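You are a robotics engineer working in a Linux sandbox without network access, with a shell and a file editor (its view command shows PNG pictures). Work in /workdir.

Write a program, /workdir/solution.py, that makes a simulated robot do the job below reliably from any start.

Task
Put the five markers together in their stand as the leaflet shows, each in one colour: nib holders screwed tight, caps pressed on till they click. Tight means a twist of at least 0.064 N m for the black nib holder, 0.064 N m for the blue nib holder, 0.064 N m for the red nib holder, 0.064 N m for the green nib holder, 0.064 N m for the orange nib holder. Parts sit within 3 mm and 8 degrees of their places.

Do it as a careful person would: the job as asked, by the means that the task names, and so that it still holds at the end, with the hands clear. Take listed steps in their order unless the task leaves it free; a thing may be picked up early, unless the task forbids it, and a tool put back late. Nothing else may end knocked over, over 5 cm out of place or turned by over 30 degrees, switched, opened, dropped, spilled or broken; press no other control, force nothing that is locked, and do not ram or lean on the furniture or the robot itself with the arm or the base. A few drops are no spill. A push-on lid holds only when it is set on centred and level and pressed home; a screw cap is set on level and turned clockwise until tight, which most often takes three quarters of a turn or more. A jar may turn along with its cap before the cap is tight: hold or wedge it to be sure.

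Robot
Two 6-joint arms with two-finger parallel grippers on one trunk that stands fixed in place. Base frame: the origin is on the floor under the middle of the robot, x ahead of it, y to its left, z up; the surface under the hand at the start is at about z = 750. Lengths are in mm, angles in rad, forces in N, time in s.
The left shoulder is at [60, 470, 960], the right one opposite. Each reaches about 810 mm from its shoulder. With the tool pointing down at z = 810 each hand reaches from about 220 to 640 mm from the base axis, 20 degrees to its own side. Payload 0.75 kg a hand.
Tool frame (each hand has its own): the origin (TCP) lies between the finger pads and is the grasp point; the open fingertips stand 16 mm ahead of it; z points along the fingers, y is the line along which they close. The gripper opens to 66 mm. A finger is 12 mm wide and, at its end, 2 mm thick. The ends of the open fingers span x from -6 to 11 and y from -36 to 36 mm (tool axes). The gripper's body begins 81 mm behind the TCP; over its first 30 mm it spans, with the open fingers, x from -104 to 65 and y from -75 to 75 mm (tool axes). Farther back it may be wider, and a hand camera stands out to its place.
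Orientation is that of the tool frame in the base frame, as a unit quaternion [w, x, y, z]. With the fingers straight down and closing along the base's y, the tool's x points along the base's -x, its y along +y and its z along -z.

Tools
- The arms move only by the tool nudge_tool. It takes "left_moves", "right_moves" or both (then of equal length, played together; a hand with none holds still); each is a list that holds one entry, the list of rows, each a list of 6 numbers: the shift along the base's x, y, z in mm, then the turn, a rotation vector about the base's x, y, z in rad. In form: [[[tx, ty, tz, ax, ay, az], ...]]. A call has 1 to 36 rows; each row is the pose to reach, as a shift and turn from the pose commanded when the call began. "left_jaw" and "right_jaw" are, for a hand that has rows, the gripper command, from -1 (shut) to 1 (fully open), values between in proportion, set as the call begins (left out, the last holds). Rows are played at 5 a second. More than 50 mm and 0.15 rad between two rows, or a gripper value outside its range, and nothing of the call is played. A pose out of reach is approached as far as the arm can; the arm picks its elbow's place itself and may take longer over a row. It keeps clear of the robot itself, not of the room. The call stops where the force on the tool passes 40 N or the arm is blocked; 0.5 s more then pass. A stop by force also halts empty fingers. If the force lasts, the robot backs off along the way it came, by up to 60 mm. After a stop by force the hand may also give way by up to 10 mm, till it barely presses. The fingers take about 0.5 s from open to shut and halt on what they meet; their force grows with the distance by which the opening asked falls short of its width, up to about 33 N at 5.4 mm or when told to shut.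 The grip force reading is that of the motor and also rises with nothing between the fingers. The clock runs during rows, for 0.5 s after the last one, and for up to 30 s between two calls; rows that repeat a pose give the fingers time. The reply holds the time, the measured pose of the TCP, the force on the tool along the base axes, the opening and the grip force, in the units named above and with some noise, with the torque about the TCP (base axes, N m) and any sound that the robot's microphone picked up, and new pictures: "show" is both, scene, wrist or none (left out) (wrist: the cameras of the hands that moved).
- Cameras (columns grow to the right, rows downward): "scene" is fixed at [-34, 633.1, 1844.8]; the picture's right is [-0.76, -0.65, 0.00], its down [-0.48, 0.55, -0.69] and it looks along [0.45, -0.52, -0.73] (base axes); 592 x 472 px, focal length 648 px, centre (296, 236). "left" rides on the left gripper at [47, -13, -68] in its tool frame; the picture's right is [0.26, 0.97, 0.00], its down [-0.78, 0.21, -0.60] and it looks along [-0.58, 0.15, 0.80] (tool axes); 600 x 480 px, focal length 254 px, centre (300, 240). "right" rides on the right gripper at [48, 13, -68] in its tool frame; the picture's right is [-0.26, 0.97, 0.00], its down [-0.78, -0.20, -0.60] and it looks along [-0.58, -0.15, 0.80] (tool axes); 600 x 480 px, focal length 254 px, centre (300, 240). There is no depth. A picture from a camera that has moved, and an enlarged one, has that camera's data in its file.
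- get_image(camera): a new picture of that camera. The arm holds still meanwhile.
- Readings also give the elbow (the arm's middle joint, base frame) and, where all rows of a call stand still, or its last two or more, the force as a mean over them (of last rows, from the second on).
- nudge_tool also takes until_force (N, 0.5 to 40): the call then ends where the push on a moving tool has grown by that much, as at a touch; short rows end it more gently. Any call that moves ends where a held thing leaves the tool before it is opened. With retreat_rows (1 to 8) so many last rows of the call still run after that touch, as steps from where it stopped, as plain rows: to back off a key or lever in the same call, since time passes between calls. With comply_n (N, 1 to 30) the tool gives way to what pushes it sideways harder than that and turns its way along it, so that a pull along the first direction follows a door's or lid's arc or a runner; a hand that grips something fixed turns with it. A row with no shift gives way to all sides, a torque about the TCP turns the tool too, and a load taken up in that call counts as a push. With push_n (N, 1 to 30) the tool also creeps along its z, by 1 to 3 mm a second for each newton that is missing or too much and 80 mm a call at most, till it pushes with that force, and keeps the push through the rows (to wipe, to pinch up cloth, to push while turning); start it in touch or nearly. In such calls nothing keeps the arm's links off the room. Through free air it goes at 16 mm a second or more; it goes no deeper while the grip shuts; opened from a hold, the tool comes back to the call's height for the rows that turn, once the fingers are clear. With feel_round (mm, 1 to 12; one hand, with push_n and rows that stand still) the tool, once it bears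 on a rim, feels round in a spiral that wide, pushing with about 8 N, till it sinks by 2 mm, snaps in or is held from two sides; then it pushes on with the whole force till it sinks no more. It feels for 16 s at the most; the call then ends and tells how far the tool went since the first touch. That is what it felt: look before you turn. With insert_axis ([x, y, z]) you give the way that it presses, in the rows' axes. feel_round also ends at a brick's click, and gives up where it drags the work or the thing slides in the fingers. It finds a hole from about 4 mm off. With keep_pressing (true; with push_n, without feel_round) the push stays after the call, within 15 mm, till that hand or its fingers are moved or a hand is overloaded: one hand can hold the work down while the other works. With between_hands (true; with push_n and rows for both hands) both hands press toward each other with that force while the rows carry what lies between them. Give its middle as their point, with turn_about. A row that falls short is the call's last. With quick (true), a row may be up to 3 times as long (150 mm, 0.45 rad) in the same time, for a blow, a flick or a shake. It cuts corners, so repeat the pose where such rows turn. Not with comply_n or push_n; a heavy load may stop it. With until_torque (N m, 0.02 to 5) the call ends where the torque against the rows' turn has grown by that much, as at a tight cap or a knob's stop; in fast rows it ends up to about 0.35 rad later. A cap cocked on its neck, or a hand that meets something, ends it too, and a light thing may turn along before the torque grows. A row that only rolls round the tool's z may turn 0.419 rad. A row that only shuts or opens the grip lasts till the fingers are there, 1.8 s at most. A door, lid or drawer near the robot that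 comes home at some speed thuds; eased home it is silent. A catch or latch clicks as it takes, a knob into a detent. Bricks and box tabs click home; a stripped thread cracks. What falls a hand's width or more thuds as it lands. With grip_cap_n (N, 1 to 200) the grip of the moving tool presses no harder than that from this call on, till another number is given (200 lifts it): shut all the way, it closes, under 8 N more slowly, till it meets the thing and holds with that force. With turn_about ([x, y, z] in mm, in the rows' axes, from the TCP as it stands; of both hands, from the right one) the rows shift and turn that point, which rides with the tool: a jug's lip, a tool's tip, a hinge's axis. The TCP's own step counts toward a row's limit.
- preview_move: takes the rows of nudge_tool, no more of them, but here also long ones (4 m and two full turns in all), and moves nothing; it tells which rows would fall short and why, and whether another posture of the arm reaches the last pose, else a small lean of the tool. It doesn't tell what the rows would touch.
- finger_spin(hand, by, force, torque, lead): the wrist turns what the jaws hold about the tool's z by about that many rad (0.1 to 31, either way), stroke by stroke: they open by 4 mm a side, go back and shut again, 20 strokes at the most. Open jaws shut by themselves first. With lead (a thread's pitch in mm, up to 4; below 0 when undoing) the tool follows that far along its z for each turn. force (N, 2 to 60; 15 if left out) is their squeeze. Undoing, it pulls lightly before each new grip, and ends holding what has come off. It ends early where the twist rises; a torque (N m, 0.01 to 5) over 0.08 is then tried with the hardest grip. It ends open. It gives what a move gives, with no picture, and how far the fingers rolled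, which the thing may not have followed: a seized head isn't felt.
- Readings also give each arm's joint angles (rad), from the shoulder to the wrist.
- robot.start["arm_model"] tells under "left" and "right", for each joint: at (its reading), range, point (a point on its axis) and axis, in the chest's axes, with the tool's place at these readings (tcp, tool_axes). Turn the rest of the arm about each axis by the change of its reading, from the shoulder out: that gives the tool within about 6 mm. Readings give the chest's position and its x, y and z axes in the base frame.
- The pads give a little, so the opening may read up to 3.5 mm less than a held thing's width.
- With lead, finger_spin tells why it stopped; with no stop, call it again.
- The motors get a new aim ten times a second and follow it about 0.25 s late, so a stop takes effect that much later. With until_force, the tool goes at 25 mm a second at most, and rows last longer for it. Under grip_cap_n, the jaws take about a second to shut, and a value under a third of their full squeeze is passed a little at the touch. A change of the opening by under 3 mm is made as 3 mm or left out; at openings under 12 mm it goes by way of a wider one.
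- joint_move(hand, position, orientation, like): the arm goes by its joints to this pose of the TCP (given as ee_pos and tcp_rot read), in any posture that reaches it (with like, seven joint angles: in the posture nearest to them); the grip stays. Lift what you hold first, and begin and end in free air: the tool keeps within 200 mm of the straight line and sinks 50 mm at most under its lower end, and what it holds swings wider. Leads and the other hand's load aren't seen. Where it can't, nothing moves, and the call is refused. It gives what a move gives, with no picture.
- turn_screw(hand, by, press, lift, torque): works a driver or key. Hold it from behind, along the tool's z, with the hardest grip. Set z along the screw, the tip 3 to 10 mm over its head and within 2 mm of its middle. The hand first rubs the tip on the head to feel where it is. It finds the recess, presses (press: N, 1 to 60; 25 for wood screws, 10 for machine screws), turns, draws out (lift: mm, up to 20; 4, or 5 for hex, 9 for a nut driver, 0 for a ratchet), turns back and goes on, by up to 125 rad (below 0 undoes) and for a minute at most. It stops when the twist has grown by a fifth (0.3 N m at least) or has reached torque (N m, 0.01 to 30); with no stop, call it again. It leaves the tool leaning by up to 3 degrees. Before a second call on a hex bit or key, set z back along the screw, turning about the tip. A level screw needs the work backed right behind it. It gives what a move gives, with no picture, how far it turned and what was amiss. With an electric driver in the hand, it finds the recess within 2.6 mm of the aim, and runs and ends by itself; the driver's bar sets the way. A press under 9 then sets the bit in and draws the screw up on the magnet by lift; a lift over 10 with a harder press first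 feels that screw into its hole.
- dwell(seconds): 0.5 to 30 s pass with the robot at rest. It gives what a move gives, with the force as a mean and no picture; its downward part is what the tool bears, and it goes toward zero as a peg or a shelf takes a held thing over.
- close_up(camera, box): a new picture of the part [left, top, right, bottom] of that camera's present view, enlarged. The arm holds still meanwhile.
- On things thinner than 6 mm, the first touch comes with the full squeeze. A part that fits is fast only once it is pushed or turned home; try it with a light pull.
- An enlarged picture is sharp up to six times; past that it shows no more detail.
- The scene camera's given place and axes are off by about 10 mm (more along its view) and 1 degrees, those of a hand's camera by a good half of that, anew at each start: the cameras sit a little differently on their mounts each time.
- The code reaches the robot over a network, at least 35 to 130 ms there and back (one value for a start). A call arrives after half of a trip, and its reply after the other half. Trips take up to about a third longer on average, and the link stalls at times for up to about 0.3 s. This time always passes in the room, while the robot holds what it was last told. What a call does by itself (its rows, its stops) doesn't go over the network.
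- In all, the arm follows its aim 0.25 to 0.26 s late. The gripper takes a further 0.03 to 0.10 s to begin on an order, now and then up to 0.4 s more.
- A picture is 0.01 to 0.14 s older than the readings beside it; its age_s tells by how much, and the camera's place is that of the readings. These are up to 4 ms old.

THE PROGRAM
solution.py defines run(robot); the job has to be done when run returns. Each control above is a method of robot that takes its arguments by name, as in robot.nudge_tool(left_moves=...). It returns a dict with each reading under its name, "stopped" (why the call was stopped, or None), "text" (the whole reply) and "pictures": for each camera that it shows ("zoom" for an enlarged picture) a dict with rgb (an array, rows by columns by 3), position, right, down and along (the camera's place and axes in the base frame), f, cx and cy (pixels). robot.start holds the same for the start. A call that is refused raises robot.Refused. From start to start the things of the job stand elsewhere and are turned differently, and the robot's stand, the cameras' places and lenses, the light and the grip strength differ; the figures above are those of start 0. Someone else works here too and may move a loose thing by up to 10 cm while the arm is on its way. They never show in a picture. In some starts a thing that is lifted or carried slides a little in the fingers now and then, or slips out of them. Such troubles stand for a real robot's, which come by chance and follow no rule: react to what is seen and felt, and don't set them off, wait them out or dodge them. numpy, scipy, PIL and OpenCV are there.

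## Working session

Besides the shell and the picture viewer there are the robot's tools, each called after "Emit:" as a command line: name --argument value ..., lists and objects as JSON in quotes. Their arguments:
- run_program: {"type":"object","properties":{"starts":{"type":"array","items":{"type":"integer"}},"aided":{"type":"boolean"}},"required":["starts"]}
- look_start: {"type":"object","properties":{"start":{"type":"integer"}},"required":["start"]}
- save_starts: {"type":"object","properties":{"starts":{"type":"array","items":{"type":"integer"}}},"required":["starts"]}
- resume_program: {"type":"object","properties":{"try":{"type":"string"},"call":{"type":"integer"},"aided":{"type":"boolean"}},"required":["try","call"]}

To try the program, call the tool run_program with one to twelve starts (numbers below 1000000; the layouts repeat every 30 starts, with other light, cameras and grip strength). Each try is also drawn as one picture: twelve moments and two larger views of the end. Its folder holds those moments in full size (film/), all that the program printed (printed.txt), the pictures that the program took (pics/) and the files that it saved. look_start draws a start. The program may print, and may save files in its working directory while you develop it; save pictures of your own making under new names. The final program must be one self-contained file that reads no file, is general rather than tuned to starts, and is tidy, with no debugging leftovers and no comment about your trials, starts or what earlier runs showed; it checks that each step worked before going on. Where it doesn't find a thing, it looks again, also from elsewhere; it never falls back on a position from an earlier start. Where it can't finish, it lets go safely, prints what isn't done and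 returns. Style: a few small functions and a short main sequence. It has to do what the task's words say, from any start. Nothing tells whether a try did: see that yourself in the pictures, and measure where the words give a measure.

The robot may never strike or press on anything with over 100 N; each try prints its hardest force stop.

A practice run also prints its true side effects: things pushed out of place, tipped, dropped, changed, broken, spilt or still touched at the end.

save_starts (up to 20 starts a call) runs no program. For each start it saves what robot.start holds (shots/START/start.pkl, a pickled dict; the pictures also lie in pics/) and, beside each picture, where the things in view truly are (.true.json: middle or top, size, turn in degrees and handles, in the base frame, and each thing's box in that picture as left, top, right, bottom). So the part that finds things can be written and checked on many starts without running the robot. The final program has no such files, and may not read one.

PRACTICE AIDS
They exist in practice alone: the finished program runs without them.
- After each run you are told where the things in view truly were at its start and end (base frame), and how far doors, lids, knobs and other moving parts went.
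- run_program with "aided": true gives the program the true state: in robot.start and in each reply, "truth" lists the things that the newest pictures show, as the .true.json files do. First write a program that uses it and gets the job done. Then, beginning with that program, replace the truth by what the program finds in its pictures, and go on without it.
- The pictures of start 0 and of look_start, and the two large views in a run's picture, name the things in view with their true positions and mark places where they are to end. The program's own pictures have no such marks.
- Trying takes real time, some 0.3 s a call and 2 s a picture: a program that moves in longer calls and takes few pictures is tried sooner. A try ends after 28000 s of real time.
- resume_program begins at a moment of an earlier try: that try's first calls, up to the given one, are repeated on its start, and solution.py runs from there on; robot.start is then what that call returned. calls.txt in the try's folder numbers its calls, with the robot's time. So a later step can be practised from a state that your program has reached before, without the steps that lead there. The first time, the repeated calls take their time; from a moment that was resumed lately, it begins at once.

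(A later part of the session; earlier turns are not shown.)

```bash
cd /workdir && cat src/g_hands.py
```

```text
# ---------------------------------------------------------------- choosing grasps

PINCH = np.array([3.0, 0.0, 6.0])  # the point between the finger pads that is put on a part's axis
TILTS = np.array([15, 25, 33, 40, 47, 54, 61, 70, 90, 110, 130, -50, -70, -90, -110, -130]) * DEG
RISE, HOVER, REGRASP_COST = 60.0, 24.0, 1.5


def grasp(part, tilt):
    """Tool poses in a part's frame."""
    return shift(GRIP_HEIGHT[part.kind] * Z) @ pointing(0, tilt) @ shift(-PINCH)


def spins(part):
    """Turns about its length that leave a part looking the same."""
    return turn(Z, np.arange(0, 360, 90 if part.kind == "barrel" else 10) * DEG)


def shortening(part, pose, tools):
    """How far tools must draw back for their fingertips to clear what the part rests on."""
    tips = np.vstack([finger_points(part.opening, side)[:6] for side in (-1, 1)])
    under = apply(pose, part.shape.hull)[:, 2].min() + 1 - apply(tools, tips)[..., 2].min(-1)
    return np.maximum(under, 0) / np.maximum(-tools[..., 2, 2], 0.1)


def awkwardness(bench, arm, part, pose, tools, rise=RISE, margin=0):
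    """A cost for each tool pose round a part in a pose; infinite where the arm cannot take it."""
    short = shortening(part, pose, tools)
    tools = tools @ shift(-short[..., None] * Z)
    q, raised = arm.joints_for(tools), arm.joints_for(shift(rise * Z) @ tools)
    room, elbow = np.minimum(joint_room(q), joint_room(raised)), np.minimum(q[..., 2], raised[..., 2])
    good = (room > 0) & (short < 9) & (tools[..., 2, 2] < -0.3) & (abs(q - raised).max(-1) < 0.9)
    gap = np.full(room.shape, -9.0)
    stacked = [other for other in bench.parts if norm((other.pose - pose)[:2, 3]) < 8]
    if good.any():
        gap[good] = bench.clearance(arm, *arm.balls(q[good], part.opening, loaded=False), [part, *stacked]) - margin
    cost = (12 / (abs(gap + 3) + 0.1) + 0.1 / (abs(room) + 0.05) + 4 * np.maximum(0.75 - elbow, 0) + short / 5
            + abs(tools[..., 2, 2] + 0.85) + 0.1 * abs(q[..., 3]) + bench.random.uniform(0, 0.1, room.shape))
    return np.where(gap > -2, cost, np.inf)


def free_spot(bench, part):
    """A place on the table, clear of other things, that both arms reach well."""
    between = np.mean([arm.shoulder for arm in bench.arms], axis=0) * (1, 1, 0)
    offsets = plan_grid(60, 100, 10, 0).reshape(-1, 3)
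    spots = between + 270 * X + offsets
    return spots[np.argmax(np.minimum(bench.gaps(spots, [part]), 90) - 0.4 * norm(offsets, axis=1))]


def stops(bench, part):
    """Poses to put a part in, its place in the stand first, and what it costs to get it there from each."""
    rests = [*resting_poses(part.kind, False)[::2], *resting_poses(part.kind, True)[::3]]
    poses = [bench.socket(part, SEAT), *shift(free_spot(bench, part)) @ rests]
    costs = np.hstack([stop_costs(bench, arm, part, poses, grasp(part, TILTS)).min(2) for arm in bench.arms])
    extra = REGRASP_COST + 3 * (np.array(poses)[:, 2, 2] < 0.5)
    onward = np.r_[0, np.full(len(rests), np.inf)]
    for _ in range(2):
        onward = np.minimum(onward, extra + (costs + (costs + onward[:, None]).min(0)).min(1))
    return poses, onward


def stop_costs(bench, arm, part, poses, grasps):
    """Awkwardness for each pose, grasp and spin. Into the stand a part goes only where the hand's camera sees it in."""
    rises = [max(RISE, MOUTH[part.kind] - SEAT[part.kind] + HOVER)] + [RISE] * (len(poses) - 1)
    costs = np.array([awkwardness(bench, arm, part, pose, pose @ spins(part) @ grasps[:, None], rise)
                      for pose, rise in zip(poses, rises)])
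    costs[0, grasps[:, 2, 0] > 0] = np.inf
    return costs


def cheapest(costs):
    if np.isinf(np.min(costs)):
        raise Hopeless("no arm can get at it")
    return np.unravel_index(np.argmin(costs), np.shape(costs))


def choose_grasp(bench, part):
    """The arm and the tool's pose in the part's frame with which it gets to the stand most easily."""
    poses, onward = stops(bench, part)
    grasps = spins(part) @ grasp(part, TILTS)[:, None]
    costs = [awkwardness(bench, arm, part, part.pose, part.pose @ grasps)
             + (stop_costs(bench, arm, part, poses, grasps[:, 0]).min(2) + onward[:, None]).min(0)[:, None]
             for arm in bench.arms]
    arm, tilt, spin = cheapest(costs)
    return bench.arms[arm], grasps[tilt, spin]


def choose_stop(bench, arm):
    """The pose to put the load in, and whether that is its place in the stand."""
    poses, onward = stops(bench, arm.load)
    stop, spin = cheapest(stop_costs(bench, arm, arm.load, poses, inv(arm.grip)[None])[:, 0] + onward[:, None])
    return poses[stop] @ spins(arm.load)[spin], stop == 0


def choose_stroke(bench, part):
    """The arm and the tool's poses in the part's frame for a long, easy clockwise turn."""
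    best = -np.inf, None, None
    for arm, tilt in itertools.product(bench.arms, TILTS[:7]):
        grasps = turn(Z, np.arange(360, -180, -7.5) * DEG) @ grasp(part, tilt)
        costs = awkwardness(bench, arm, part, part.pose, part.pose @ grasps, margin=4)
        costs[1:][abs(np.diff(arm.joints_for(part.pose @ grasps), axis=0)).max(1) > 0.4] = np.inf
        for first, count in itertools.product(range(48), range(4, 25)):
            worth = np.log(count) - 0.7 * costs[first:first + count].max()
            if worth > best[0]:
                best = worth, arm, grasps[first:first + count]
    if best[1] is None:
        raise Hopeless("no arm can turn it")
    return best[1:]


# ---------------------------------------------------------------- taking and placing

def lose(bench, part, why):
    bench.parts.remove(part)
    raise Trouble(why)


def reach_for(bench, arm, part, held):
    """Put the open fingers round a resting part, following it by eye; `held` is the tool's pose in its frame."""
    bench.go(arm, shift(RISE * Z) @ part.pose @ held, part.opening)
    views, offsets = [arm.look(part.surround)], plan_grid(8, 8, 2, 0).reshape(-1, 3)
    part.pose = shift(offsets[np.argmax(likeness(views, part, offsets) - 0.01 * norm(offsets, axis=1))]) @ part.pose
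    if sighting(views, part, 3, 0.01) < 0.4:
        lose(bench, part, "it is not where it was")
    arm.move(shift(HOVER * Z) @ part.pose @ held, 15)
    views.append(arm.look(part.surround))
    if sighting(views, part, 2, 0.2) < 0.4:
        lose(bench, part, "it is not where it was")
    tool = part.pose @ held
    arm.descend(tool @ shift(-shortening(part, part.pose, tool) * Z), PINCH)


def squeeze(arm, part, force=200):
    arm.set_jaws(0, force)
    return abs(arm.opening + 1.5 - 2 * part.shape.radius) < 3.5


def let_go(arm, part):
    arm.load = None
    arm.set_jaws(part.opening)
    arm.move(shift(RISE * Z) @ arm.tool, 15)


def pick(bench, part):
    arm, held = choose_grasp(bench, part)
    reach_for(bench, arm, part, held)
    if not squeeze(arm, part):
        lose(bench, part, "the fingers missed it")
    arm.load, arm.grip = part, inv(arm.tool) @ part.pose
    arm.move(shift(45 * Z) @ arm.tool, 9)


def watch(bench, arm, mouth):
    """Pictures of the load over a mouth, from its own hand and from the side by the other hand."""
    helper, spot = bench.other(arm), mouth[:3, 3]
    points = spot + box_corners(18, 18, arm.load.shape.length + HOVER + 45) - 45 * Z
    options, cameras = bench.views_of(helper, points, 200, 340)
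    eyes = cameras[:, :3, 3]
    sights, own = unit(eyes - spot), unit((arm.camera(arm.motors, arm.errors)[:3, 3] - spot) * (1, 1, 0))
    costs = 3 * (sights @ own) ** 2 + 3 * abs(sights[:, 2] - 0.45) + 0.3 * abs(options - helper.joints).sum(1)
    costs += sum(bench.blocked(helper, eyes, spot + height * Z) for height in (0, HOVER + 10))
    bench.go_to_best(helper, options, costs)
    side = helper.look(points)
    views = [arm.look(points), side]
    for finger in (-1, 1):
        side.hide(apply(arm.tool, finger_points(arm.opening, finger)))
    return views


def fit_mouth(bench, part, views, mouth):
    """Line the views up on what is to take a part; returns the mouth's pose as they show it."""
    under = Stand(bench.stand)
    if part.kind != "barrel":
        under = Part("nib holder" if part.kind == "cap" else "barrel", part.colour, None)
        under.pose = bench.socket(under, HOME)
    before = under.pose
    if fit_part(views, under, under.play((0.5, 0.5, 0.1), 0.02), 4, 1.5, align=True) < 0.4:
        find_stand(bench)
        raise Trouble("its place is not where it was")
    return under.pose @ inv(before) @ mouth


def fit_load(arm, views, slack):
    """Measure how the load sits in the fingers now; says whether it was made out."""
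    part, trials = arm.load, []
    for slide, swing in itertools.product((0, -6, 6, -12), (0, -0.12, 0.12, -0.25, 0.25)):
        part.pose = shift(slide * Z) @ arm.tool @ shift(PINCH) @ turn(Y, swing) @ shift(-PINCH) @ arm.grip
        share = fit_part(views, part, part.play(2, 0.05), 4, slack)
        trials.append((np.sqrt(share * max(likeness(views, part)[0], 0)), part.pose))
        if trials[-1][0] > 0.6:
            break
    score, part.pose = max(trials, key=lambda trial: trial[0])
    if score > 0.42:
        arm.grip = inv(arm.tool) @ part.pose
    return score > 0.42


def hover(bench, arm, pose):
    """Bring the load over a pose; returns pictures of it there."""
    bench.go(arm, shift(HOVER * Z) @ pose @ inv(arm.grip))
    arm.load.pose = arm.tool @ arm.grip
    return watch(bench, arm, pose)


def set_down(bench, arm, pose):
    fit_load(arm, hover(bench, arm, pose), (0.01, 2))
    arm.descend(shift(2 * Z) @ pose @ inv(arm.grip), arm.grip[:3, 3])
    arm.shove(-4 * Z)
    arm.load.pose = pose
    let_go(arm, arm.load)


def insert(bench, arm, pose):
    """Put the load into or onto what takes it."""
    part = arm.load
    depth = MOUTH[part.kind] - SEAT[part.kind]
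    views = hover(bench, arm, shift(depth * Z) @ pose)
    mouth = fit_mouth(bench, part, views, shift(depth * Z) @ pose)
    if not fit_load(arm, views, 0.01):
        raise Trouble("it was not made out in the fingers")
    foot, tool = arm.grip[:3, 3], mouth @ inv(arm.grip)
    if not (arm.descend(shift(Z) @ tool, foot) and arm.lower(shift(-3 * Z) @ tool, foot)
            and arm.lower(shift((2 - depth) * Z) @ tool, foot, 3 + depth / 10)):
        raise Trouble("it did not go in")
    arm.shove(-5 * Z)
    part.pose = pose if part.kind == "nib holder" else shift((HOME[part.kind] - SEAT[part.kind]) * Z) @ pose
    if part.kind == "cap":
        press(arm, part)
    let_go(arm, part)


def put(bench, arm):
    """Put the load in its place in the stand, or down on the table for a better grasp."""
    pose, final = choose_stop(bench, arm)
    (insert if final else set_down)(bench, arm, pose)


# ---------------------------------------------------------------- screwing and pressing

TWIST, SCREW_GRIP = 0.1, 26  # N m at which a stroke ends; N with which the fingers slip only well above that


def press(arm, part):
    """Push the cap in the fingers down until it is heard to click."""
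    tool = arm.tool
    for _ in range(16):
        part.fast = any(sound in str(arm.reply.get("heard")) for sound in ("snap", "click"))
        if part.fast or arm.force[2] > 32:
            break
        arm.sink(tool, PINCH, 4)


def screw(bench, part):
    """Turn a nib holder clockwise, stroke by stroke, until it withstands the twist twice running."""
    part.pose = shift((SEAT[part.kind] - 2 - part.pose[2, 3]) * Z) @ part.pose
    arm, grasps = choose_stroke(bench, part)
    reach_for(bench, arm, part, grasps[0])
    part.pose = moved(np.eye(4), np.r_[part.pose[:2, 3], HOME[part.kind], 0, 0, step_between(np.eye(4), part.pose)[5]])
    stroke, stalls = arm.joints_for(shift(2 * Z) @ part.pose @ grasps), 0
    for _ in range(2 + 220 // len(stroke)):
        if not squeeze(arm, part, SCREW_GRIP):
            raise Trouble("the fingers missed it")
        arm.travel(stroke[1:], press=3, until_torque=TWIST)
        stalls = stalls + 1 if arm.twisted else 0
        arm.set_jaws(part.opening)
        part.fast = stalls == 2
        if part.fast:
            break
        arm.travel(stroke[np.argmin(norm(stroke - arm.joints, axis=1))::-1])
        if norm(arm.miss(arm.tool_at(stroke[0]), PINCH) / (5, 5, 8)) > 1:
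            raise Trouble("the hand did not get back round it")
        arm.aim = (arm.aim + arm.motors) / 2
    let_go(arm, part)


def fasten(bench, part):
    if part.kind == "nib holder":
        screw(bench, part)
    else:
        arm, held = choose_grasp(bench, part)
        reach_for(bench, arm, part, held)
        if squeeze(arm, part):
            press(arm, part)
        let_go(arm, part)


def check(bench, part):
    """See that a part sits in its place."""
    height = height_over_place(bench, part)
    if height is None:
        lose(bench, part, "it is not in its place")
    part.done = height < LEEWAY[part.kind]
    part.fast = part.done


# ---------------------------------------------------------------- the job

def recover(bench):
    """After a step that failed: note what the fingers have lost, and get the hands out of the way."""
    for arm in bench.arms:
        with contextlib.suppress(Trouble):
            arm.rest()
            if arm.load:
                arm.load.pose = arm.tool @ arm.grip
                if not squeeze(arm, arm.load):
                    bench.parts.remove(arm.load)
                    arm.load = None
            if not arm.load and arm.opening < 25:
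                arm.set_jaws(max(arm.opening, 12) + 14)
            if arm.tool[2, 3] < 190:
                arm.move(shift(45 * Z) @ arm.tool, 12)
            arm.unlock()


def next_step(bench, part):
    """Do what brings a part nearer to its place, whatever state it is in."""
    holders = [arm for arm in bench.arms if arm.load is part]
    if holders:
        put(bench, holders[0])
    elif part not in bench.parts:
        search(bench, part)
    elif not bench.in_stand(part):
        pick(bench, part)
    elif not part.fast:
        fasten(bench, part)
    else:
        check(bench, part)


def attempt(bench, step, *arguments):
    """Take a step, and recover if it fails; says whether it worked."""
    try:
        step(bench, *arguments)
    except Trouble:
        recover(bench)
        return False
    return True


def unload(bench, arm):
    """Set down what a hand still holds, as it is held, on a free spot."""
    tool = pointing(arm.joints[0], np.arccos(-arm.tool[2, 2]))
    tool = shift(free_spot(bench, arm.load) - apply(tool @ arm.grip, arm.load.shape.hull)[:, 2].min() * Z) @ tool
    bench.go(arm, shift(HOVER * Z) @ tool)
    arm.descend(tool, PINCH)
    arm.load.pose = arm.tool @ arm.grip
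    let_go(arm, arm.load)


def fit_in(bench, part):
    """Bring one part to its place, or leave it with the hands empty."""
    with contextlib.suppress(Hopeless):
        for _ in range(24):
            if not part.done:
                attempt(bench, next_step, part)
    for arm in bench.arms * 3:
        if arm.load:
            attempt(bench, unload, arm)


def assemble(bench, parts):
    """The leaflet's steps in order. The middle socket comes first, so that the hands never reach over a taller marker."""
    parts.sort(key=lambda part: (list(SHAPES).index(part.kind), abs(bench.sockets[part.colour])))
    for part in parts * 2:
        if not part.done and all(other.done for other in parts[:parts.index(part)] if other.colour == part.colour):
            fit_in(bench, part)


def run(robot):
    bench = Bench(robot)
    parts = [Part(kind, colour, np.eye(4)) for kind in SHAPES for colour in COLOURS]
    if any(attempt(bench, survey, parts) for _ in range(3)):
        assemble(bench, parts)
    for arm in bench.arms * 2:
        attempt(bench, Bench.park, arm)
    left = [str(part) for part in parts if not part.done]
    print("Not done: " + ", ".join(left) if left else "All five markers are assembled.")
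```

```bash
cd /workdir && cat src/c_view.py src/d_stand.py src/e_parts.py
```

```text
# ---------------------------------------------------------------- pictures and edge fitting

COLOURS = ("black", "blue", "red", "green", "orange")
# Middle and half width of each hue (degrees), and the saturation at which it begins to count.
HUES = {"blue": (218, 25, 0.17), "red": (356, 13, 0.13), "green": (125, 40, 0.09), "orange": (22, 11, 0.22)}


def project(picture, points):
    return points[..., :2] / np.maximum(points[..., 2:], 1.0) * picture["f"] + (picture["cx"], picture["cy"])


def sample(image, pixels):
    flat = np.float32(np.clip(pixels, -9, 9999) - 0.5).reshape(-1, pixels.shape[-2], 2)
    return np.float32(cv2.remap(image, flat, None, cv2.INTER_LINEAR)).reshape(pixels.shape[:-1] + image.shape[2:])


def ramp(values, start, end):
    return np.clip((values - start) / (end - start), 0, 1)


class View:
    """A picture with its camera's true pose. `free` is 1 where nothing known blocks the sight."""

    def __init__(self, picture, camera, motors, grey):
        self.picture, self.camera, self.motors, self.grey = picture, camera, motors, grey
        self.rgb = cv2.GaussianBlur(picture["rgb"], (0, 0), 0.7)
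        self.free = np.pad(np.ones(np.subtract(self.rgb.shape[:2], 8), np.uint8), 4)

    def tints(self):
        """For each colour, a picture of how much (0 to 255) each pixel has it."""
        hue, saturation, value = cv2.split(cv2.cvtColor(np.float32(self.rgb / self.grey), cv2.COLOR_RGB2HSV))
        tints = {name: ramp(abs((hue - middle + 180) % 360 - 180), width + 3, width - 3)
                 * ramp(saturation, pale, pale + 0.18) * ramp(saturation * value, 0.04, 0.1)
                 for name, (middle, width, pale) in HUES.items()}
        tints["black"] = ramp(saturation * value, 0.15, 0.08) * ramp(value, 0.8, 0.35)
        return {name: np.uint8(255 * tint) for name, tint in tints.items()}

    def scale(self, point):
        """Pixels to the mm at a point."""
        return self.picture["f"] / norm(point - self.camera[:3, 3])

    def pixels(self, points):
        return project(self.picture, apply(inv(self.camera), points))

    def hide(self, corners):
        hull = cv2.convexHull(np.int32(self.pixels(corners)))
        cv2.fillConvexPoly(self.free, hull, 0)
        cv2.polylines(self.free, [hull], True, 0, int(self.picture["f"] / 40))

    def trace(self, edges, pose):
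        """Pixels and normals of edges (rows of point, direction, sign) on a thing posed in the camera's frame."""
        pixels = project(self.picture, apply(pose, edges[:, :3]))
        along = unit(project(self.picture, apply(pose, edges[:, :3] + 0.1 * edges[:, 3:6])) - pixels)
        return pixels, along[..., ::-1] * (-1, 1)

    def match(self, edges, pose, reach):
        """For each edge, the strongest step in the picture within `reach` pixels: (points, pixels, normals)."""
        pixels, normals = self.trace(edges, pose)
        steps = np.arange(-reach - 2, reach + 3)
        lines = pixels[:, None] + steps[:, None] * normals[:, None]
        profile = sum(sample(self.rgb, lines + k * normals[:, None, ::-1] * (1, -1)) for k in (-1, 0, 1)) / 3
        slope = profile[:, 2:] - profile[:, :-2]
        height = norm(slope, axis=2) * (edges[:, 6:7] * slope.sum(2) <= 0)
        best = (height * np.exp(-0.5 * (steps[1:-1] / reach) ** 2))[:, 1:-1].argmax(1) + 1
        before, peak, after = (height[np.arange(len(best)), best + k] for k in (-1, 0, 1))
        offset = steps[best + 1] + 0.5 * (after - before) / np.maximum(2 * peak - before - after, 1e-6)
        found = pixels + offset[:, None] * normals
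        good = (peak >= np.maximum(before, after)) & (peak > 8) & (sample(self.free, found) > 0.99)
        return edges[good, :3], found[good], normals[good]


def plan_grid(half_x, half_y, pitch, height):
    return np.dstack(np.meshgrid(np.arange(-half_x, half_x, pitch), np.arange(-half_y, half_y, pitch), height, indexing="ij"))


def table_colour(views):
    spots = [view.pixels(plan_grid(160, 400, 8, 0)) for view in views]
    return np.median(np.vstack([sample(view.rgb, at)[sample(view.free, at) > 0] for view, at in zip(views, spots)]), 0)


def fit(views, outline, place, guess, spread, reaches):
    """Adjust numbers so that a thing's outline meets the edges in the views.

    place(rows of numbers) is the thing's pose in each camera's frame; spread is how far the numbers may be from zero.
    Returns the numbers and the misses of the matched edges in pixels.
    """
    numbers, nudges = np.array(guess, float), np.vstack([0 * spread, np.diag(spread) / 100])
    for reach in reaches:
        misses = []
        for view, poses in zip(views, place((numbers + nudges)[:, None]).swapaxes(0, 1)):
            points, found, normals = view.match(outline(inv(poses[0])[:3, 3]), poses[0], reach)
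            misses.append(((project(view.picture, apply(poses, points)) - found) * normals).sum(2))
        first, *nudged = np.hstack(misses)
        miss, slopes = first, (nudged - first) * 100
        for _ in range(4):
            weighted = slopes * (2 / reach) ** 2 / (1 + (4 * miss / reach) ** 2)
            change = np.linalg.solve(weighted @ slopes.T + np.eye(len(spread)), weighted @ first + numbers / spread)
            miss = first - change @ slopes
        numbers = numbers - spread * change
    return numbers, miss


# ---------------------------------------------------------------- the stand, and calibrating on it

SOCKETS = 58.0 * np.arange(2, -3, -1)  # along the stand's y
SOCKET_HALF = 11.4
BLOCK, BASE = (23.85, 144.85, 35.0), (45.0, 155.0, 5.0)  # half length, half width, height
DOT_RADIUS = 8.85
DOTS = np.array([(-34.0, y, 5.7) for y in SOCKETS])
ARM_SPREAD = np.r_[np.array([20, 0.4, 0.4, 4, 4, 4]) * DEG, 200, 200, 4, 4, 4, 4, np.full(3, 0.4 * DEG)]


def box_corners(half_x, half_y, height):
    return np.array([(x * half_x, y * half_y, z) for z in (height, 0) for x, y in ((-1, -1), (1, -1), (1, 1), (-1, 1))])


def loop_edges(corners, sign):
    """Edges along a polygon; sign is 1 if it is brighter inside, -1 if darker, 0 if either."""
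    return [(*(a + (b - a) * t), *unit(b - a), sign) for a, b in zip(corners, np.roll(corners, -1, 0))
            for t in np.linspace(0, 1, int(1.3 * norm(b - a) ** 0.5) + 1)[1:-1]]


def stand_edges():
    ring = turn(Z, np.arange(16) * np.pi / 8)[:, :3, 0] * DOT_RADIUS / np.cos(np.pi / 16)
    edges = loop_edges(box_corners(*BLOCK)[:4], 0) + loop_edges(box_corners(*BASE)[:4], -1)
    for y, dot in zip(SOCKETS, DOTS):
        edges += loop_edges(box_corners(SOCKET_HALF, SOCKET_HALF, BLOCK[2])[:4] + y * Y, -1) + loop_edges(ring + dot, 1)
    return np.array(edges)


STAND_EDGES = stand_edges()


def stand_outline(eye):
    """The stand's edges without those behind its block and the base's rims that face the eye."""
    points, along = STAND_EDGES[:, :3], STAND_EDGES[:, 3:6]
    rays = (eye - points) / (eye - points)[:, 2:]
    passed = points + np.linspace(3, 30, 6)[:, None, None] * rays
    hidden = (abs(passed[..., :2]) < np.add(BLOCK[:2], 3)).all(2).any(0) & (points[:, 2] < BLOCK[2])
    facing = (points[:, 2] == BASE[2]) & (np.cross(rays, along)[:, 2] > 0)
    return STAND_EDGES[~hidden & ~facing]


class Stand:
    middle, outline = BLOCK[2] * Z, staticmethod(stand_outline)

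    def __init__(self, pose):
        self.pose = pose

    @staticmethod
    def play(*_):
        """It is the mark that views are lined up on, so it may only have turned a little."""
        return 0.01, 0.01, 0.01, 0.002, 0.002, 0.01


def socket_colours(views):
    """For each colour, the place along the stand of the socket that has its dot."""
    spots = (DOTS[:, None] + plan_grid(4, 4, 2, 0).reshape(-1, 3))
    votes = [sum(sample(view.tints[colour] * view.free, view.pixels(spots)).mean(1) for view in views) for colour in COLOURS]
    return dict(zip(COLOURS, SOCKETS[linear_sum_assignment(votes, maximize=True)[1]]))


def find_row(view, mark, height):
    """Lines of sight to the best row of five marks (a plan in mm) at a height, from left to right."""
    grid = plan_grid(190, 380, 1, height)
    plan = np.log(sample(view.rgb.min(2) * view.free, view.pixels(grid)) + 20)
    likeness = np.pad(cv2.matchTemplate(plan, np.float32(mark), cv2.TM_CCOEFF_NORMED), len(mark) // 2)
    peaks = np.argwhere((likeness == cv2.dilate(likeness, np.ones((15, 15)))) & (likeness > 0.25))
    peaks = peaks[np.argsort(-likeness[tuple(peaks.T)])[:40]]
    best, best_rays = 0, None
    for a, b in itertools.permutations(peaks, 2):
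        if a[1] - b[1] > 150 and 0.8 < norm(a - b) / np.ptp(SOCKETS) < 1.25:
            gaps = cdist(np.linspace(a, b, 5), peaks)
            row = tuple(peaks[gaps.argmin(1)].T)
            if gaps.min(1).max() < 10 and likeness[row].sum() > best:
                best, best_rays = likeness[row].sum(), unit(grid[row] - view.camera[:3, 3])
    return best_rays


def row_pose(eye, rays):
    """The level pose of the row, of the sockets' pitch, that meets five lines of sight."""
    terms = np.vstack([np.kron([1, y / 100], np.eye(3) - np.outer(ray, ray)) for y, ray in zip(SOCKETS, rays)])
    row = np.linalg.svd(terms)[2][-1]
    middle, along = np.split(row * np.sign(row[4]) / norm(row[3:]), 2)
    pose, across = shift(eye + 100 * middle), unit(np.cross(along, Z))
    pose[:3, :3] = np.transpose([across, along, np.cross(across, along)])
    return pose


def fit_stand(view, stand, reaches):
    """The share of the stand's edges that a view shows near a guess, and its pose in the camera's frame."""
    def place(step):
        return inv(view.camera) @ moved(stand, step)

    step, miss = fit([view], stand_outline, place, np.zeros(6), np.repeat([20, 0.1], 3), reaches)
    pixels, _ = view.trace(stand_outline(inv(place(step))[:3, 3]), place(step))
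    return (abs(miss) < 0.5).sum() / max(sample(view.free, pixels).sum(), 150), place(step)


def spot_stand(view, guess):
    """The best fit of the stand, begun from its sockets, from its dots and from a guess."""
    plan = np.mgrid[-16:17, -16:17]
    dot = np.exp(-0.5 * (norm(plan, axis=0) - DOT_RADIUS + 0.8) ** 2)[4:-4, 4:-4]
    guesses = [guess]
    for mark, middle in ((dot, DOTS[2]), (abs(plan).max(0) > SOCKET_HALF, BLOCK[2] * Z)):
        rays = find_row(view, mark, middle[2])
        if rays is not None:
            guesses += list(row_pose(view.camera[:3, 3], rays) @ turn(Y, [-0.07, 0, 0.07]) @ shift(-middle))
    return max((fit_stand(view, stand, (6, 5, 4, 3, 2, 2)) for stand in guesses), key=lambda found: found[0])


def solve_arm(arm, views, seen):
    """Set the arm's errors so that its camera sees the stand as it did in each view."""
    motors, corners = np.array([view.motors for view in views]), box_corners(*BLOCK)[:4]

    def place(errors):
        return inv(arm.camera(motors, errors))

    def misses(scaled):
        return np.r_[(apply(place(scaled * ARM_SPREAD), corners) - apply(np.array(seen), corners)).ravel(), scaled]

    rough = least_squares(misses, arm.errors / ARM_SPREAD, loss="soft_l1", xtol=1e-3).x * ARM_SPREAD
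    arm.errors, _ = fit(views, stand_outline, place, rough, ARM_SPREAD, (4, 2, 2))
    for view in views:
        view.camera = arm.camera(view.motors, arm.errors)


# ---------------------------------------------------------------- the parts' shapes

WHITE, HOLLOW, OWN, FACE = 1, 2, 3, 4  # the last two have the part's own colour
# Rings from the foot up: height, half length of the flats, radius, and what the surface above looks like.
PROFILES = {
    "barrel": ((0, 0, 0, OWN), (0, 8, 0.8, OWN), (0.9, 8, 2.2, OWN), (2.6, 8, 3, OWN), (34.6, 8, 3, WHITE),
               (45.3, 8, 3, OWN), (77.6, 8, 3, OWN), (79.3, 8, 2.2, OWN), (80.1, 8, 0.8, OWN), (80.1, 0, 8.2, WHITE),
               (88, 0, 8.2, WHITE), (88, 0, 7.15, HOLLOW), (88, 0, 0, 0)),
    "cartridge": ((0, 0, 0, OWN), (0, 0, 4.8, OWN), (2, 0, 5.8, OWN), (78, 0, 5.8, WHITE), (88, 0, 5.8, WHITE),
                  (90, 0, 4.6, WHITE), (90, 0, 0, 0)),
    "nib holder": ((0, 0, 0, OWN), (0, 0, 8.8, FACE), (0, 0, 11.6, OWN), (20.3, 0, 11.6, OWN), (23.8, 0, 10.75, OWN),
                   (23.8, 0, 7.1, WHITE), (35, 0, 7.1, WHITE), (44.8, 0, 4.2, WHITE), (44.8, 0, 2.8, OWN),
                   (50.7, 0, 2.8, OWN), (54.8, 0, 1, OWN), (54.8, 0, 0, 0)),
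    "cap": ((0, 0, 0, OWN), (0, 0, 8.6, FACE), (0, 0, 10.45, OWN), (35.7, 0, 10.45, OWN), (39, 0, 9.5, FACE),
            (39, 0, 0, 0)),
}
COLOURED_LENGTH = {"barrel": 80, "cartridge": 78, "nib holder": 24, "cap": 39}
GRIP_HEIGHT = {"barrel": 64, "cartridge": 78, "nib holder": 17, "cap": 25}
# Heights of a part's foot over the table: where it meets what takes it, where it is let go, and where it ends.
MOUTH = {"barrel": 35, "cartridge": 98, "nib holder": 110, "cap": 145}
SEAT = {"barrel": 10, "cartridge": 38, "nib holder": 96, "cap": 118}
HOME = {"barrel": 10, "cartridge": 20, "nib holder": 90.4, "cap": 114.3}
LEEWAY = {"barrel": 2.5, "cartridge": 2.5, "nib holder": 1.2, "cap": 1.5}  # how far above that it may be seen


class Shape:
    """A part as a mesh of rings."""

    def __init__(self, profile):
        self.profile = profile = np.array(profile, float)
        rings = [np.r_[a[:3] + (b - a)[:3] * t, a[3]] for a, b in zip(profile, profile[1:])
                 for t in np.linspace(0, 1, int((b[0] - a[0]) / 3.3) + 1, endpoint=False)]
        height, flat, radius, looks = np.array(rings + [profile[-1]]).T[..., None, None]
        around = turn(Z, np.arange(97) * np.pi / 48)[:, :2, 0]
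        rim = (flat + radius + 1e-3) * around / abs(around).max(1, keepdims=True)
        core = np.clip(rim, -flat, flat)
        self.mesh = mesh = np.dstack([core + radius * unit(rim - core), height + 0 * rim[..., :1]])
        self.normals = np.cross(mesh[1:, 1:] - mesh[:-1, :-1], mesh[1:, :-1] - mesh[:-1, 1:])
        self.levels = (self.normals * mesh[:-1, :-1]).sum(2)
        self.looks = looks[:-1, 0]
        self.length, self.radius = profile[-1, 0], (profile[:, 1] + profile[:, 2]).max()
        self.hull = mesh[np.isin(height.ravel(), profile[:, 0]), :96:12].reshape(-1, 3)

    def distance(self, points):
        """Roughly how far points in the part's frame are from it (below zero inside)."""
        flat, radius = (np.interp(points[..., 2:], self.profile[:, 0], self.profile[:, k]) for k in (1, 2))
        sideways = norm(np.maximum(abs(points[..., :2]) - flat, 0), axis=-1) - radius[..., 0]
        return np.maximum(sideways, abs(points[..., 2] - self.length / 2) - self.length / 2)

    def outline(self, eye, covered):
        """Edges seen from the eye above a height: point, direction, 0, and the side that has the colour."""
        mesh, looks = self.mesh, self.looks * (self.normals @ eye > self.levels)
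        edges = []
        for start, end, inner, outer in ((mesh[:-1, 1:], mesh[1:, 1:], looks, np.roll(looks, -1, 1)),
                                         (mesh[1:-1, 1::4], mesh[1:-1, 2::4], looks[1:, 1::4], looks[:-1, 1::4])):
            on = inner != outer
            side = (inner[on] >= OWN) * 1.0 - (outer[on] >= OWN)
            edges.append(np.c_[(start[on] + end[on]) / 2, unit(end[on] - start[on]), 0 * side, side])
        edges = np.vstack(edges)
        passed = edges[:, :3] + unit(eye - edges[:, :3]) * np.array([2, 4, 7, 11, 16, 23, 32, 45])[:, None, None]
        return edges[(self.distance(passed) > -0.4).all(0) & (edges[:, 2] > covered)]


SHAPES = {kind: Shape(profile) for kind, profile in PROFILES.items()}


class Part:
    def __init__(self, kind, colour, pose):
        self.kind, self.colour, self.shape, self.pose = kind, colour, SHAPES[kind], pose
        self.opening = 2 * self.shape.radius + 14  # of fingers that pass it
        self.fast = kind in ("barrel", "cartridge")  # needs no screwing or pressing (any more)
        self.done = False  # fast, and seen in its place

    def __repr__(self):
        return f"{self.colour} {self.kind}"

    @property
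    def upright(self):
        return self.pose[2, 2] > 0.9

    @property
    def middle(self):
        return self.pose[:3, 3] + self.pose[:3, 2] * self.shape.length / 2

    @property
    def surround(self):
        return apply(self.pose, self.shape.hull + 8 * unit(self.shape.hull - self.shape.length / 2 * Z))

    def play(self, slide, lean):
        """How far it may have shifted, and turned about its own axes; only a barrel shows a turn about its length."""
        return *np.broadcast_to(slide, 3), lean, lean, 0.1 if self.kind == "barrel" else 1e-4

    def outline(self, eye):
        """Its edges, less those that a tray, a socket or a barrel may hide."""
        foot = self.pose[2, 3]
        cover = BLOCK[2] + 2 if foot < 15 else MOUTH["cartridge"] if self.kind == "cartridge" and foot < 25 else 0
        return self.shape.outline(eye, cover - foot if self.upright and self.shape.length > 60 and foot > 2.5 else -1)


# ---------------------------------------------------------------- finding the parts

SURE = 0.52  # score from which a part counts as seen


def likeness(views, part, offsets=np.zeros((1, 3))):
    """How well (up to 1) the part's colour ends at its outline in the views, for each shift of it."""
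    total, weight = np.zeros(len(offsets)), 0.3
    for view in views:
        pose = inv(view.camera) @ part.pose
        edges = part.outline(inv(pose)[:3, 3])
        scale = view.scale(part.middle)
        inward = view.trace(edges, pose)[1] * edges[:, 7:] * -(1 + scale)
        pixels = view.pixels(apply(part.pose, edges[:, :3]) + offsets[:, None])
        shares = sample(view.free, pixels) * min(scale, 1.5) * abs(edges[:, 7]) / (abs(edges[:, 7]).sum() + 1)
        tint = view.tints[part.colour]
        total += (shares * (sample(tint, pixels + inward) - sample(tint, pixels - inward))).sum(1) / 255
        weight += shares.sum(1)
    return total / weight


@functools.lru_cache(5)
def coloured_spots(views, colour):
    """Points over the table that have a colour in most views, the plainest first."""
    spots = []
    for height in (6, 16, 30, 44, 62):
        grid = plan_grid(340, 560, 4, height)
        total, weight = 0, 1.5
        for view in views:
            pixels = view.pixels(grid)
            free = sample(view.free, pixels)
            total, weight = total + free * sample(view.tints[colour], pixels) / 255, weight + free
        plan = cv2.GaussianBlur(total / weight, (0, 0), 1.2)
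        plan -= cv2.morphologyEx(plan, cv2.MORPH_OPEN, np.ones((15, 15)))
        peaks = (plan == cv2.dilate(plan, np.ones((7, 7)))) & (plan > 0.15)
        spots += zip(plan[peaks], grid[peaks])
    return [spot for _, spot in sorted(spots, key=lambda entry: -entry[0])[:100]]


def resting_poses(kind, lying):
    """Ways for a part to rest with the middle of its coloured length over the origin."""
    shape = SHAPES[kind]
    if not lying:
        return turn(Z, np.arange(0, 90, 15 if kind == "barrel" else 90) * DEG)
    return (shift(shape.radius * Z) @ turn(Z, np.arange(0, 360, 15) * DEG) @ turn(Y, np.pi / 2)
            @ shift(-COLOURED_LENGTH[kind] / 2 * Z))


def best_views(views, colour, spot):
    def worth(view):
        pixel = view.pixels(spot[None])
        return sample(view.free, pixel)[0] * (100 + sample(view.tints[colour], pixel)[0]) * min(view.scale(spot), 2)

    return sorted(filter(worth, views), key=worth)[-6:]


def fit_part(views, part, spread, reach, slack=0.01, align=False):
    """Move a part, by about `spread` at most, onto its edges in the views; returns the share of them that it meets.

    Each view may be off by `slack` mm; with `align` it is then put right by what was found.
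    """
    start = shift(part.middle - part.pose[:3, 3]) @ part.pose
    to_foot, cameras = inv(start) @ part.pose, np.array([view.camera for view in views])

    def posed(numbers):
        return shift(numbers[..., :3]) @ start @ turn(numbers[..., 3:6]) @ to_foot

    def shifted_cameras(numbers):
        return shift(numbers[..., 6:].reshape(-1, len(views), 3)) @ cameras

    def place(numbers):
        return inv(shifted_cameras(numbers)) @ posed(numbers)

    scale = np.mean([view.scale(part.middle) for view in views])
    reaches = np.int32(2 + scale * reach * np.array([1, 0.8, 0.6, 0.4, 0.2, 0.1]))
    spread = np.r_[spread, np.repeat(np.broadcast_to(slack, len(views)), 3)]
    numbers, miss = fit(views, part.outline, place, 0 * spread, spread, reaches)
    part.pose = posed(numbers)
    for view, camera in zip(views if align else (), shifted_cameras(numbers)[0]):
        view.camera = camera
    expected = sum(sample(view.free, view.trace(part.outline(inv(pose)[:3, 3]), pose)[0]).sum()
                   for view, pose in zip(views, place(numbers)[0]))
    return (abs(miss) < 0.5 + 0.3 * scale).sum() / max(expected, 30)


def sighting(views, part, reach=2, slack=0.5):
    """Fit a resting part to the views; returns how surely (up to 1) they show it there."""
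    share = fit_part(views, part, part.play((3, 3, 2), 0.01 if part.upright else 0.1), reach, slack)
    return np.sqrt(share * max(likeness(views, part)[0], 0))


def part_at(views, kind, colour, spot, lying):
    """The likeliest pose of a part near a spot: (score, part)."""
    floors = (25, 35) if lying and spot[2] > 20 else (0, 7)
    offsets = np.array(list(itertools.product(range(-9, 10, 3), range(-9, 10, 3), floors)))
    views, poses = best_views(views, colour, spot), shift(spot * (1, 1, 0)) @ resting_poses(kind, lying)
    if lying and kind == "barrel":
        poses = np.vstack([poses @ shift(along * Z) for along in (-22, 22)])
    scores = np.array([likeness(views, Part(kind, colour, pose), offsets) for pose in poses])
    pose, offset = np.unravel_index(scores.argmax(), scores.shape)
    part = Part(kind, colour, shift(offsets[offset]) @ poses[pose])
    return sighting(views, part) if scores.max() > 0.2 else 0, part


def candidates(views, kind, colour, known):
    """Where the views may show a part, apart from the known ones: (score, part), the likeliest first."""
    def taken(point, gap):
        return any(part.shape.distance(apply(inv(part.pose), point[None])) < gap for part in known)

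    spots, found = [spot for spot in coloured_spots(tuple(views), colour) if not taken(spot, 6)], []
    for lying in (False, True):
        for spot in [spot for spot in spots if spot[2] < 50 or not lying][:15 if lying else 60]:
            score, part = part_at(views, kind, colour, spot, lying)
            if score > SURE + 0.08:
                return [(score, part)]
            if score > 0.3 and not taken(part.middle, 3):
                found.append((score, part))
    return sorted(found, key=lambda entry: -entry[0])
```

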